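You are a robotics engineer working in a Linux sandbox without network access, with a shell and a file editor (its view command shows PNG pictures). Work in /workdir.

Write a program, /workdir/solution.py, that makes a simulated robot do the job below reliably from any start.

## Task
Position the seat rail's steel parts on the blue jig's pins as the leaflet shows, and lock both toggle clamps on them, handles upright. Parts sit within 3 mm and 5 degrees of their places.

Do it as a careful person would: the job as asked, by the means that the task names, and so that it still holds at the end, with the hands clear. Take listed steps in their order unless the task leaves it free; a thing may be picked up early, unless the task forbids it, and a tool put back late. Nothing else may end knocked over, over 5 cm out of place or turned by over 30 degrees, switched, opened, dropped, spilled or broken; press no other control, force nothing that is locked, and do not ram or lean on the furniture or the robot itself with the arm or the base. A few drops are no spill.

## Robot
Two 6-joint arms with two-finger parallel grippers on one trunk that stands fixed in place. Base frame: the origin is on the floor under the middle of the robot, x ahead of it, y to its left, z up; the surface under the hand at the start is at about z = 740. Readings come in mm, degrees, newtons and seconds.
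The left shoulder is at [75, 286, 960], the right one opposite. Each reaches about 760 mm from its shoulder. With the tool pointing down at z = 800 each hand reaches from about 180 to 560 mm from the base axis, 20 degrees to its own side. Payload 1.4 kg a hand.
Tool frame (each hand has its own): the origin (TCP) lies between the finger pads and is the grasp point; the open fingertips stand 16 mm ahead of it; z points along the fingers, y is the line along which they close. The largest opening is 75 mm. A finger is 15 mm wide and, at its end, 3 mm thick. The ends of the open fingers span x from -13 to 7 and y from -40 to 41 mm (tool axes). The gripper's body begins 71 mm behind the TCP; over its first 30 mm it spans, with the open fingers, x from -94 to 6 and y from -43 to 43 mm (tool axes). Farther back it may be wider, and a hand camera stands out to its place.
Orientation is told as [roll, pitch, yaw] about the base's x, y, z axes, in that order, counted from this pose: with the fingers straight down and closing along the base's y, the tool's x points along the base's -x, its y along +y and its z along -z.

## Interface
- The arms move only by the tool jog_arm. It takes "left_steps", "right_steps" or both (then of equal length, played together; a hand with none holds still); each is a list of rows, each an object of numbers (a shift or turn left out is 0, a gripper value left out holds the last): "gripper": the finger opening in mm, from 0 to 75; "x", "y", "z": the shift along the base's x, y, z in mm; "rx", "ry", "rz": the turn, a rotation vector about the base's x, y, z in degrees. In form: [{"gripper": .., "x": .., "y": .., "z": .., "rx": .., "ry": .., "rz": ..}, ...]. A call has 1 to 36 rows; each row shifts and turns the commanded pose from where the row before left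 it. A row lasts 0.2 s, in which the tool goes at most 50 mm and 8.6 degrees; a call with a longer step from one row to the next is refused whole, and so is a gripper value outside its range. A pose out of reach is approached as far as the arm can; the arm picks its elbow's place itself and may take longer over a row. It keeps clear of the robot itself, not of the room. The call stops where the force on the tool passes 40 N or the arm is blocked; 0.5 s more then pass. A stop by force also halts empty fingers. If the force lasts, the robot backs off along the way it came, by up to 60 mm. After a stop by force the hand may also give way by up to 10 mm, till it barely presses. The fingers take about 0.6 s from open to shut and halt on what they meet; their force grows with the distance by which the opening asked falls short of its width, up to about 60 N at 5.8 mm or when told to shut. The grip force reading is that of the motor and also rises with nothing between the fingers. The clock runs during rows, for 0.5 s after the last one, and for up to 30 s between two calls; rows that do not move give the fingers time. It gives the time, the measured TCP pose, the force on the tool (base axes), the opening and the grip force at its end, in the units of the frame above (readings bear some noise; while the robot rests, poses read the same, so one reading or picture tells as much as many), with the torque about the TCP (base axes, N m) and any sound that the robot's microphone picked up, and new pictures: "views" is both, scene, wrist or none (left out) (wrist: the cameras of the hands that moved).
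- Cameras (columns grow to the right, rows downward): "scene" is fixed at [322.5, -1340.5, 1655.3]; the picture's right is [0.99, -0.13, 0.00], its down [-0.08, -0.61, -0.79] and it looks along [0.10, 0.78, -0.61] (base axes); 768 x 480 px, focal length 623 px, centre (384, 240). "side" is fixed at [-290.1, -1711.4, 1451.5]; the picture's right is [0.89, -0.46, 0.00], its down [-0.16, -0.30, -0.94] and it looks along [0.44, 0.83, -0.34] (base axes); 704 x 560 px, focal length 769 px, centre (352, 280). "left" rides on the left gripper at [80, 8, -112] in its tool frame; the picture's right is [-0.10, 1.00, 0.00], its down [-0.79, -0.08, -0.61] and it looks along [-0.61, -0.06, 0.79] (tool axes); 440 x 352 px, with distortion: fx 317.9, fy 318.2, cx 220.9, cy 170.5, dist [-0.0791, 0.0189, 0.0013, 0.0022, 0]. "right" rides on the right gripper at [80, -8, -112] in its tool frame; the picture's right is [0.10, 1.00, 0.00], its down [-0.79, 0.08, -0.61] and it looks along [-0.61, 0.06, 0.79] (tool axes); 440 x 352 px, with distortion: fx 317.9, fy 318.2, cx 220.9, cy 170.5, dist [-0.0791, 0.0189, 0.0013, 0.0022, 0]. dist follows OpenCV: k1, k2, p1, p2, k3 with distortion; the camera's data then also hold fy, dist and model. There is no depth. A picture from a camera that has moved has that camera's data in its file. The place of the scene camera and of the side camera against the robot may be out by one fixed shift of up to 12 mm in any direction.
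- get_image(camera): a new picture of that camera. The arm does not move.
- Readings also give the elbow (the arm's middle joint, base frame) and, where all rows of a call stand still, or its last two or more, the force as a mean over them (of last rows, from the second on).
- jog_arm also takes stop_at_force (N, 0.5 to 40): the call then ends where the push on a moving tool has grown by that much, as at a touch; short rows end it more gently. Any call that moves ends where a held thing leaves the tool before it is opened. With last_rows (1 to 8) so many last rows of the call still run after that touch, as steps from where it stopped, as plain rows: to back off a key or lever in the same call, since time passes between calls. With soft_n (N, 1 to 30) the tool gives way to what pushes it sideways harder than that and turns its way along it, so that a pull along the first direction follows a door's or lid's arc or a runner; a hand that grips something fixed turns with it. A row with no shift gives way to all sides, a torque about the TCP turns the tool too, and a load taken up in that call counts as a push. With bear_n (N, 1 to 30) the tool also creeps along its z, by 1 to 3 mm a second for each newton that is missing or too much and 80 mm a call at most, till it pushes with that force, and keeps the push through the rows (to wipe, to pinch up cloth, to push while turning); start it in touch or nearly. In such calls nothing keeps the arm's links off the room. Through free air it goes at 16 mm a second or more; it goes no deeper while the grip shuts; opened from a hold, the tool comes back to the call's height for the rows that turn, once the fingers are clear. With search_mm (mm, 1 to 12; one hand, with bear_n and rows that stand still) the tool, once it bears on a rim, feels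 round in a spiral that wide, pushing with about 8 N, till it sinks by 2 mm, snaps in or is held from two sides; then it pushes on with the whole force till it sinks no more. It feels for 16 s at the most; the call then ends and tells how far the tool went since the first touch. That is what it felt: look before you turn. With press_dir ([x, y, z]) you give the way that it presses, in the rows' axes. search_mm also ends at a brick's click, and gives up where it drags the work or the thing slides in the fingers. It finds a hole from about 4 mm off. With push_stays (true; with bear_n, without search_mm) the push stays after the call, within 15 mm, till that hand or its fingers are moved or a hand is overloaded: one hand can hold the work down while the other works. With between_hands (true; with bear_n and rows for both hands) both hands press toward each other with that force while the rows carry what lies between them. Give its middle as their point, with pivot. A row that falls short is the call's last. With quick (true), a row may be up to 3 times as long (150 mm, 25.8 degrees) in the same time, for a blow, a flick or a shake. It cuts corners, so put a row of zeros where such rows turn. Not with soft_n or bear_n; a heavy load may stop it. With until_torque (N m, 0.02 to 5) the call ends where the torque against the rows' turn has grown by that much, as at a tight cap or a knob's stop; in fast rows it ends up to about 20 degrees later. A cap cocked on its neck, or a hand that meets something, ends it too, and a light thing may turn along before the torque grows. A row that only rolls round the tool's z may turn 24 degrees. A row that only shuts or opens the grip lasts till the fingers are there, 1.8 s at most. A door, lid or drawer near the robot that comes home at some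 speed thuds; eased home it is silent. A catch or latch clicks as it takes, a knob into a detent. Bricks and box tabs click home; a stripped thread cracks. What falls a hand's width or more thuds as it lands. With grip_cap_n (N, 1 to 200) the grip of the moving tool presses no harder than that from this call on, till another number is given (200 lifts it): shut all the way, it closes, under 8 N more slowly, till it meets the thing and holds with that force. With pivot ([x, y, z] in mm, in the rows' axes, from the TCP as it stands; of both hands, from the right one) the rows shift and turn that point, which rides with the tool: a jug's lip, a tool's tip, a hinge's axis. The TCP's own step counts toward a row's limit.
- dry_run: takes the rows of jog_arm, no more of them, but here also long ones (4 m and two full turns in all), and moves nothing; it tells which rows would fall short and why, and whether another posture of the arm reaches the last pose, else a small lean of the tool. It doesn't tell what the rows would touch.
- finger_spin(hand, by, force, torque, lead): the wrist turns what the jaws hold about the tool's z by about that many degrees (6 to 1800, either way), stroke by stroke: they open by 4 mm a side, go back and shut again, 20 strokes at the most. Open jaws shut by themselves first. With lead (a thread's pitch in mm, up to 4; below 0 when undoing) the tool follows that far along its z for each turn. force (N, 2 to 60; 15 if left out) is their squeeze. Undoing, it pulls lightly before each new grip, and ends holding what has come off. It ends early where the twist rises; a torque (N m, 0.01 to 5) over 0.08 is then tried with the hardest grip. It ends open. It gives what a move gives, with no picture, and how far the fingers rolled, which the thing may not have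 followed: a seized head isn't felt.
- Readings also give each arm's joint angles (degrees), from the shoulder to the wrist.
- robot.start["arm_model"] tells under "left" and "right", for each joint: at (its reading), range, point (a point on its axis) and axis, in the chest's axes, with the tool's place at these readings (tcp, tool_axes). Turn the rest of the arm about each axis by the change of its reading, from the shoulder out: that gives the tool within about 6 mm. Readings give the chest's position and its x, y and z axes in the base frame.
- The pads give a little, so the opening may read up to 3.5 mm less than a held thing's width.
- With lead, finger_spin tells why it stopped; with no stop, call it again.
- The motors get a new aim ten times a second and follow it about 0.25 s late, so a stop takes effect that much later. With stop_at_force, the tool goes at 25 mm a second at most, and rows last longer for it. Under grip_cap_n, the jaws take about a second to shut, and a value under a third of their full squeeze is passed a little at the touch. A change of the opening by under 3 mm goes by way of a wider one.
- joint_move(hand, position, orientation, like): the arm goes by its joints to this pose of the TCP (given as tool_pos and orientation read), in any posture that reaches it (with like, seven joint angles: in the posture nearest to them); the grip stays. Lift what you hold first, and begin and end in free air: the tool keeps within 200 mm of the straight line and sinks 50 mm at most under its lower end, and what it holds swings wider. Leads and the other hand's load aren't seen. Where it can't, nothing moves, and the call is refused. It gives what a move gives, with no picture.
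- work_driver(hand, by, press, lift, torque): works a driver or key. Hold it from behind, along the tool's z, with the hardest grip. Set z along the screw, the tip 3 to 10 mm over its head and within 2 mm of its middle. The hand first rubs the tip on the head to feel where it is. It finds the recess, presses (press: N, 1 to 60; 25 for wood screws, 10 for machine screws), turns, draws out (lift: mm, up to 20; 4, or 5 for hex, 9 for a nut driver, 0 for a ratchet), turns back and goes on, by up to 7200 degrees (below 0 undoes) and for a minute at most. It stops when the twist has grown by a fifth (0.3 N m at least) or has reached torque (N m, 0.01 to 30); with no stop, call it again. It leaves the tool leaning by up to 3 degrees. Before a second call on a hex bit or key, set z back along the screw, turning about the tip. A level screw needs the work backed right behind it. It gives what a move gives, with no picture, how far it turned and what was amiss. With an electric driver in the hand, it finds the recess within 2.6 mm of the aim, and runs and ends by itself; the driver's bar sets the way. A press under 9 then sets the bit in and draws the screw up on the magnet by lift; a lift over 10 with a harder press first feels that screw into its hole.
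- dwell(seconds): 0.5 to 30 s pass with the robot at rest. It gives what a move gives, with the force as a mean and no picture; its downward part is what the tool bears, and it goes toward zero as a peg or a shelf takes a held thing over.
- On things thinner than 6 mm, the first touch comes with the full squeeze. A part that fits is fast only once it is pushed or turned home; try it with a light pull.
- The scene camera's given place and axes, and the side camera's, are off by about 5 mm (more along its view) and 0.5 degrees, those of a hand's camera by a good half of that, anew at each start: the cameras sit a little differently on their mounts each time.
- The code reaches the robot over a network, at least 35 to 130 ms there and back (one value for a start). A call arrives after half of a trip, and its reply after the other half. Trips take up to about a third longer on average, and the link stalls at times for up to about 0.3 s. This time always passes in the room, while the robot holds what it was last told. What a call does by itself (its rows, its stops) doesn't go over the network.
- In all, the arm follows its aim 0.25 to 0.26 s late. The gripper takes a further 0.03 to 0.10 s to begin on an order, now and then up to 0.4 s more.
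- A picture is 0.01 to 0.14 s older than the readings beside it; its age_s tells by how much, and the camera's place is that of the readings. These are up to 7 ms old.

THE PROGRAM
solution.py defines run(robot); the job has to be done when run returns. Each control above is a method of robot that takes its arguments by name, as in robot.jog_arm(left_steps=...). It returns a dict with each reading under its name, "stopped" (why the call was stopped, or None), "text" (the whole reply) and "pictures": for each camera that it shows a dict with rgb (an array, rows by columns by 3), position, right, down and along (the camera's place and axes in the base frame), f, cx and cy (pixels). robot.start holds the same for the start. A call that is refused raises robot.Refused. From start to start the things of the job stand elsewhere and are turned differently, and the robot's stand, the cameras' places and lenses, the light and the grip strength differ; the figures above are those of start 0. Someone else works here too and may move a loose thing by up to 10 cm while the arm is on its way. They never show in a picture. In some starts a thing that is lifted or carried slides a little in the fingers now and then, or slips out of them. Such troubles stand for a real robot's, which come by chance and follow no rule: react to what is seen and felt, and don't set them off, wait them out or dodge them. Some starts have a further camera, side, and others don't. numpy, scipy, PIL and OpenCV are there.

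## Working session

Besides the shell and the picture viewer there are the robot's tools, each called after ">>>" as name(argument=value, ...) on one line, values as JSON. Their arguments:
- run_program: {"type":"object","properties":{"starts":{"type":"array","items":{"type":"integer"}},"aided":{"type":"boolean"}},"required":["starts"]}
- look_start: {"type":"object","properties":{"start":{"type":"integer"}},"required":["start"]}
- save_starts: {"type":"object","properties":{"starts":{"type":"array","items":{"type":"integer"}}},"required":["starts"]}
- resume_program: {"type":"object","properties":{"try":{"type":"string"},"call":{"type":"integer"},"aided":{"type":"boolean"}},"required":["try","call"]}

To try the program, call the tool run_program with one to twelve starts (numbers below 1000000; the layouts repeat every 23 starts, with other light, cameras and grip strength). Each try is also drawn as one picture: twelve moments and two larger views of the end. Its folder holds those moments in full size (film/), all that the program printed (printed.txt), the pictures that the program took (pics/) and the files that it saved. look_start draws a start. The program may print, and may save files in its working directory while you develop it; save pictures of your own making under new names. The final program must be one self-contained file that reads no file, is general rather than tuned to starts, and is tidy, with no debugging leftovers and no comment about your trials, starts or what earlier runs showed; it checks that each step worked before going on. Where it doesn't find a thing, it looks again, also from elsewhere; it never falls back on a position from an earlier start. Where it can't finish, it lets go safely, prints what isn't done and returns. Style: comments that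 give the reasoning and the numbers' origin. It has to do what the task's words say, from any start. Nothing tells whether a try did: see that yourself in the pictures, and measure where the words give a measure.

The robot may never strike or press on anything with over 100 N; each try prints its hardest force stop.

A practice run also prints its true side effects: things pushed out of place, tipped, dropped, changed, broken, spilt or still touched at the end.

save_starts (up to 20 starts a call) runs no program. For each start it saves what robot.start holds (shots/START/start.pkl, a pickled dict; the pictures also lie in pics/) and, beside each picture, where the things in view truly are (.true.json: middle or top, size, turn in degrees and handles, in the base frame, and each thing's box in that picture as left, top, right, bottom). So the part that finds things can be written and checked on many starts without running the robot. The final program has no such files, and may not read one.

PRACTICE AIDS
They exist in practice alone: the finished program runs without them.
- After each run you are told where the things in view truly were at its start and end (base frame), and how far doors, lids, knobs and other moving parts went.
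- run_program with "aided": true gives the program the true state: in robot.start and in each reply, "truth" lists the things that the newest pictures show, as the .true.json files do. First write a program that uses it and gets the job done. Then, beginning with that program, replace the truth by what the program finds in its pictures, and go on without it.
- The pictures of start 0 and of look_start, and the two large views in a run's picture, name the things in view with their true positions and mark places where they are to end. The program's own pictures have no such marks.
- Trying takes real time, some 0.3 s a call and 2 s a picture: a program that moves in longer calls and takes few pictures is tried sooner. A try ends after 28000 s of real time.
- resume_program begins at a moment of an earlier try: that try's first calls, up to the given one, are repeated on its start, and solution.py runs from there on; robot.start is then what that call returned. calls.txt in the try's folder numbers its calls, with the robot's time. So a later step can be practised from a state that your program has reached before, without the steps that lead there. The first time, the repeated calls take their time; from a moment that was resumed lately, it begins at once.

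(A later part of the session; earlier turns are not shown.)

View /workdir/tmp/nuts.png

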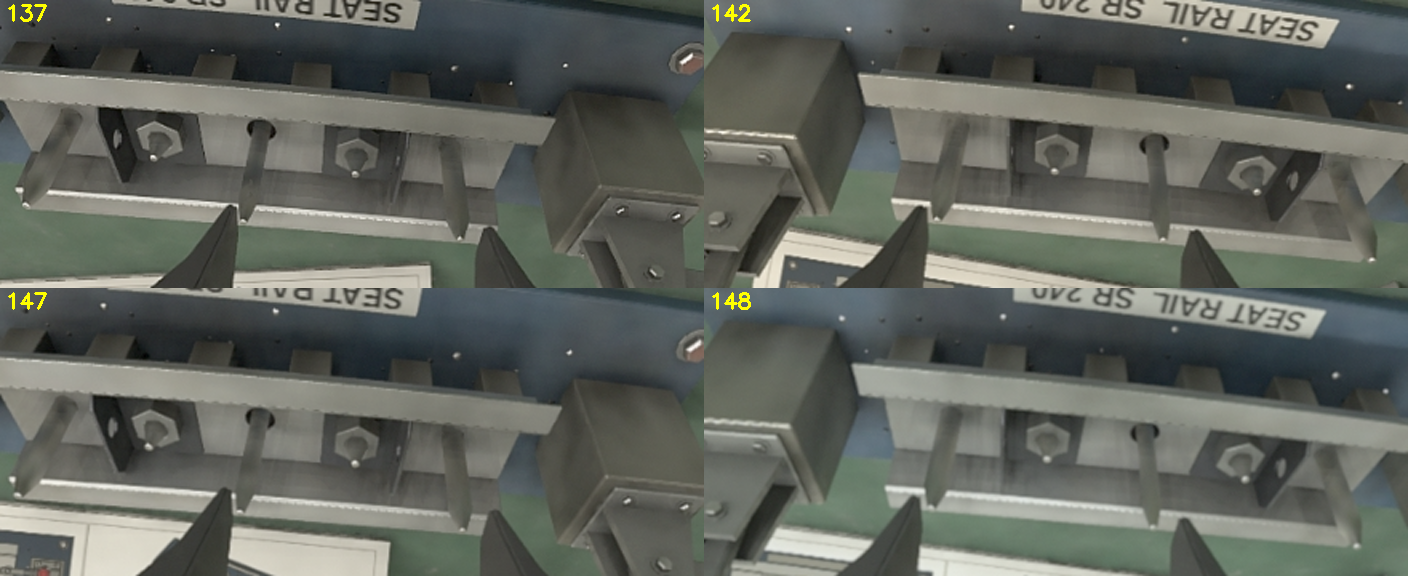

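View /workdir/tmp/sheet.png

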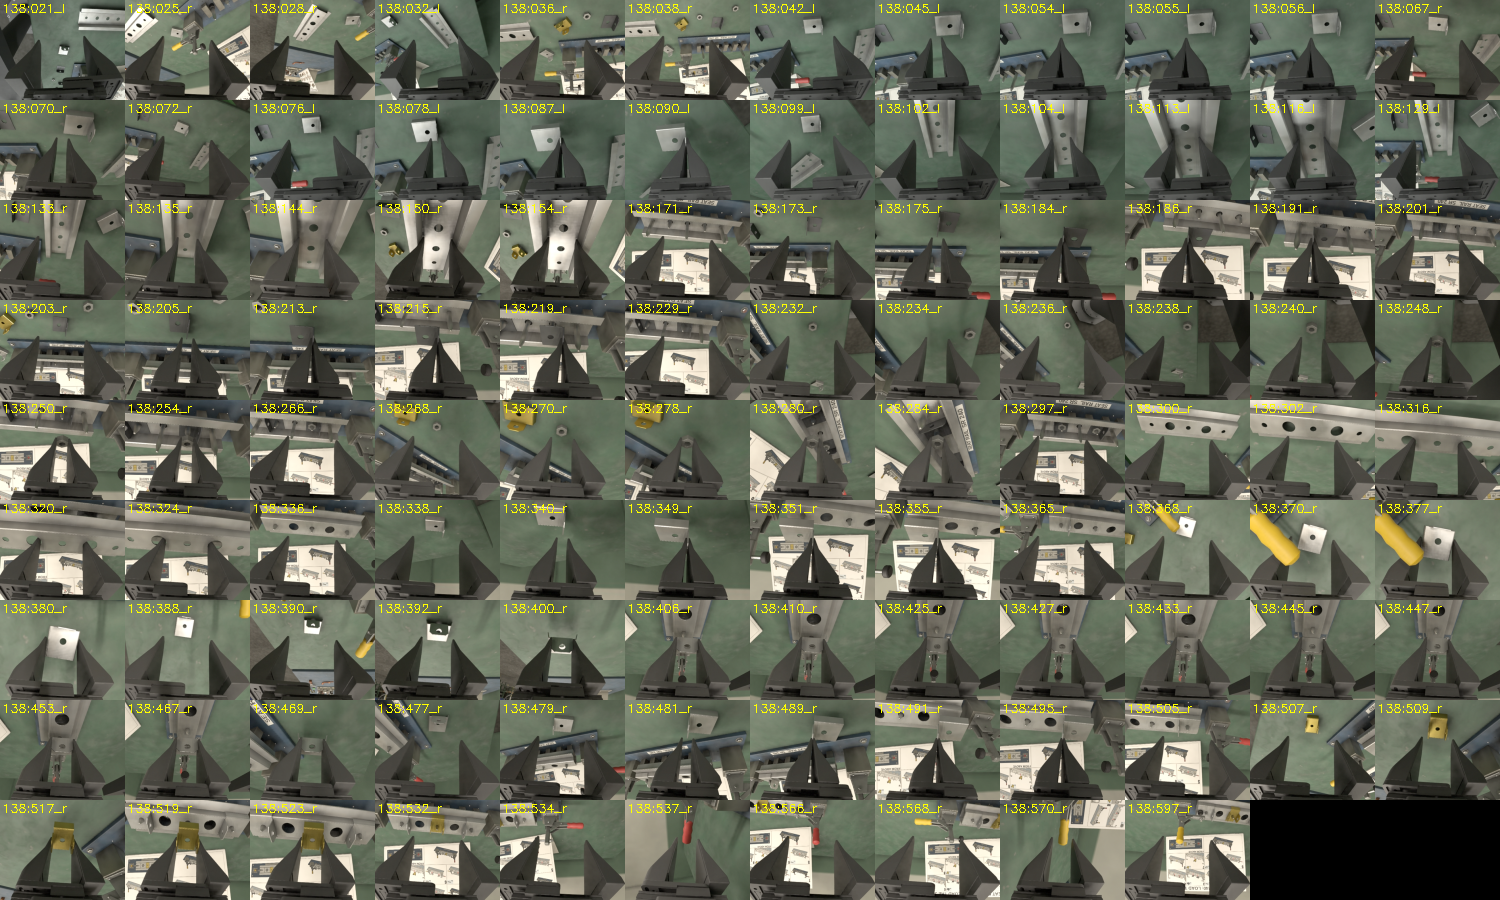

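View /workdir/tmp/sheet2.png

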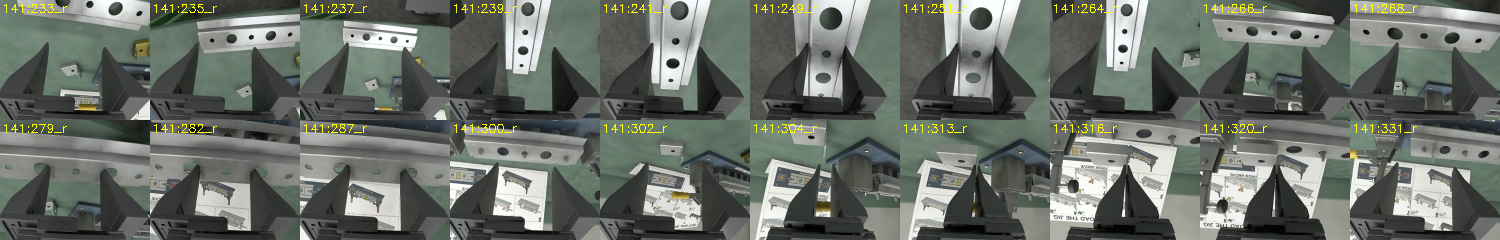

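```bash
cd /workdir; cmp solution.py runs/052_start148/solution.py && cmp solution.py runs/051_start125/solution.py && echo "solution.py is the file that was run"; grep -c "DEV HOOKS" solution.py; grep -l "left the tool" runs/05[12]_*/printed.txt; echo; grep -l "gripped well" runs/05[12]_*/printed.txt; echo; grep -l "doesn't go down" runs/05[12]_*/printed.txt; echo; grep -L "All parts are on" runs/05[12]_*/printed.txt
```

```text
solution.py is the file that was run
0
runs/051_start126/printed.txt
runs/052_start137/printed.txt
runs/052_start142/printed.txt
runs/052_start143/printed.txt
runs/052_start145/printed.txt

runs/052_start138/printed.txt
runs/052_start141/printed.txt

runs/051_start133/printed.txt
runs/052_start138/printed.txt
runs/052_start139/printed.txt

runs/051_start135/printed.txt
```

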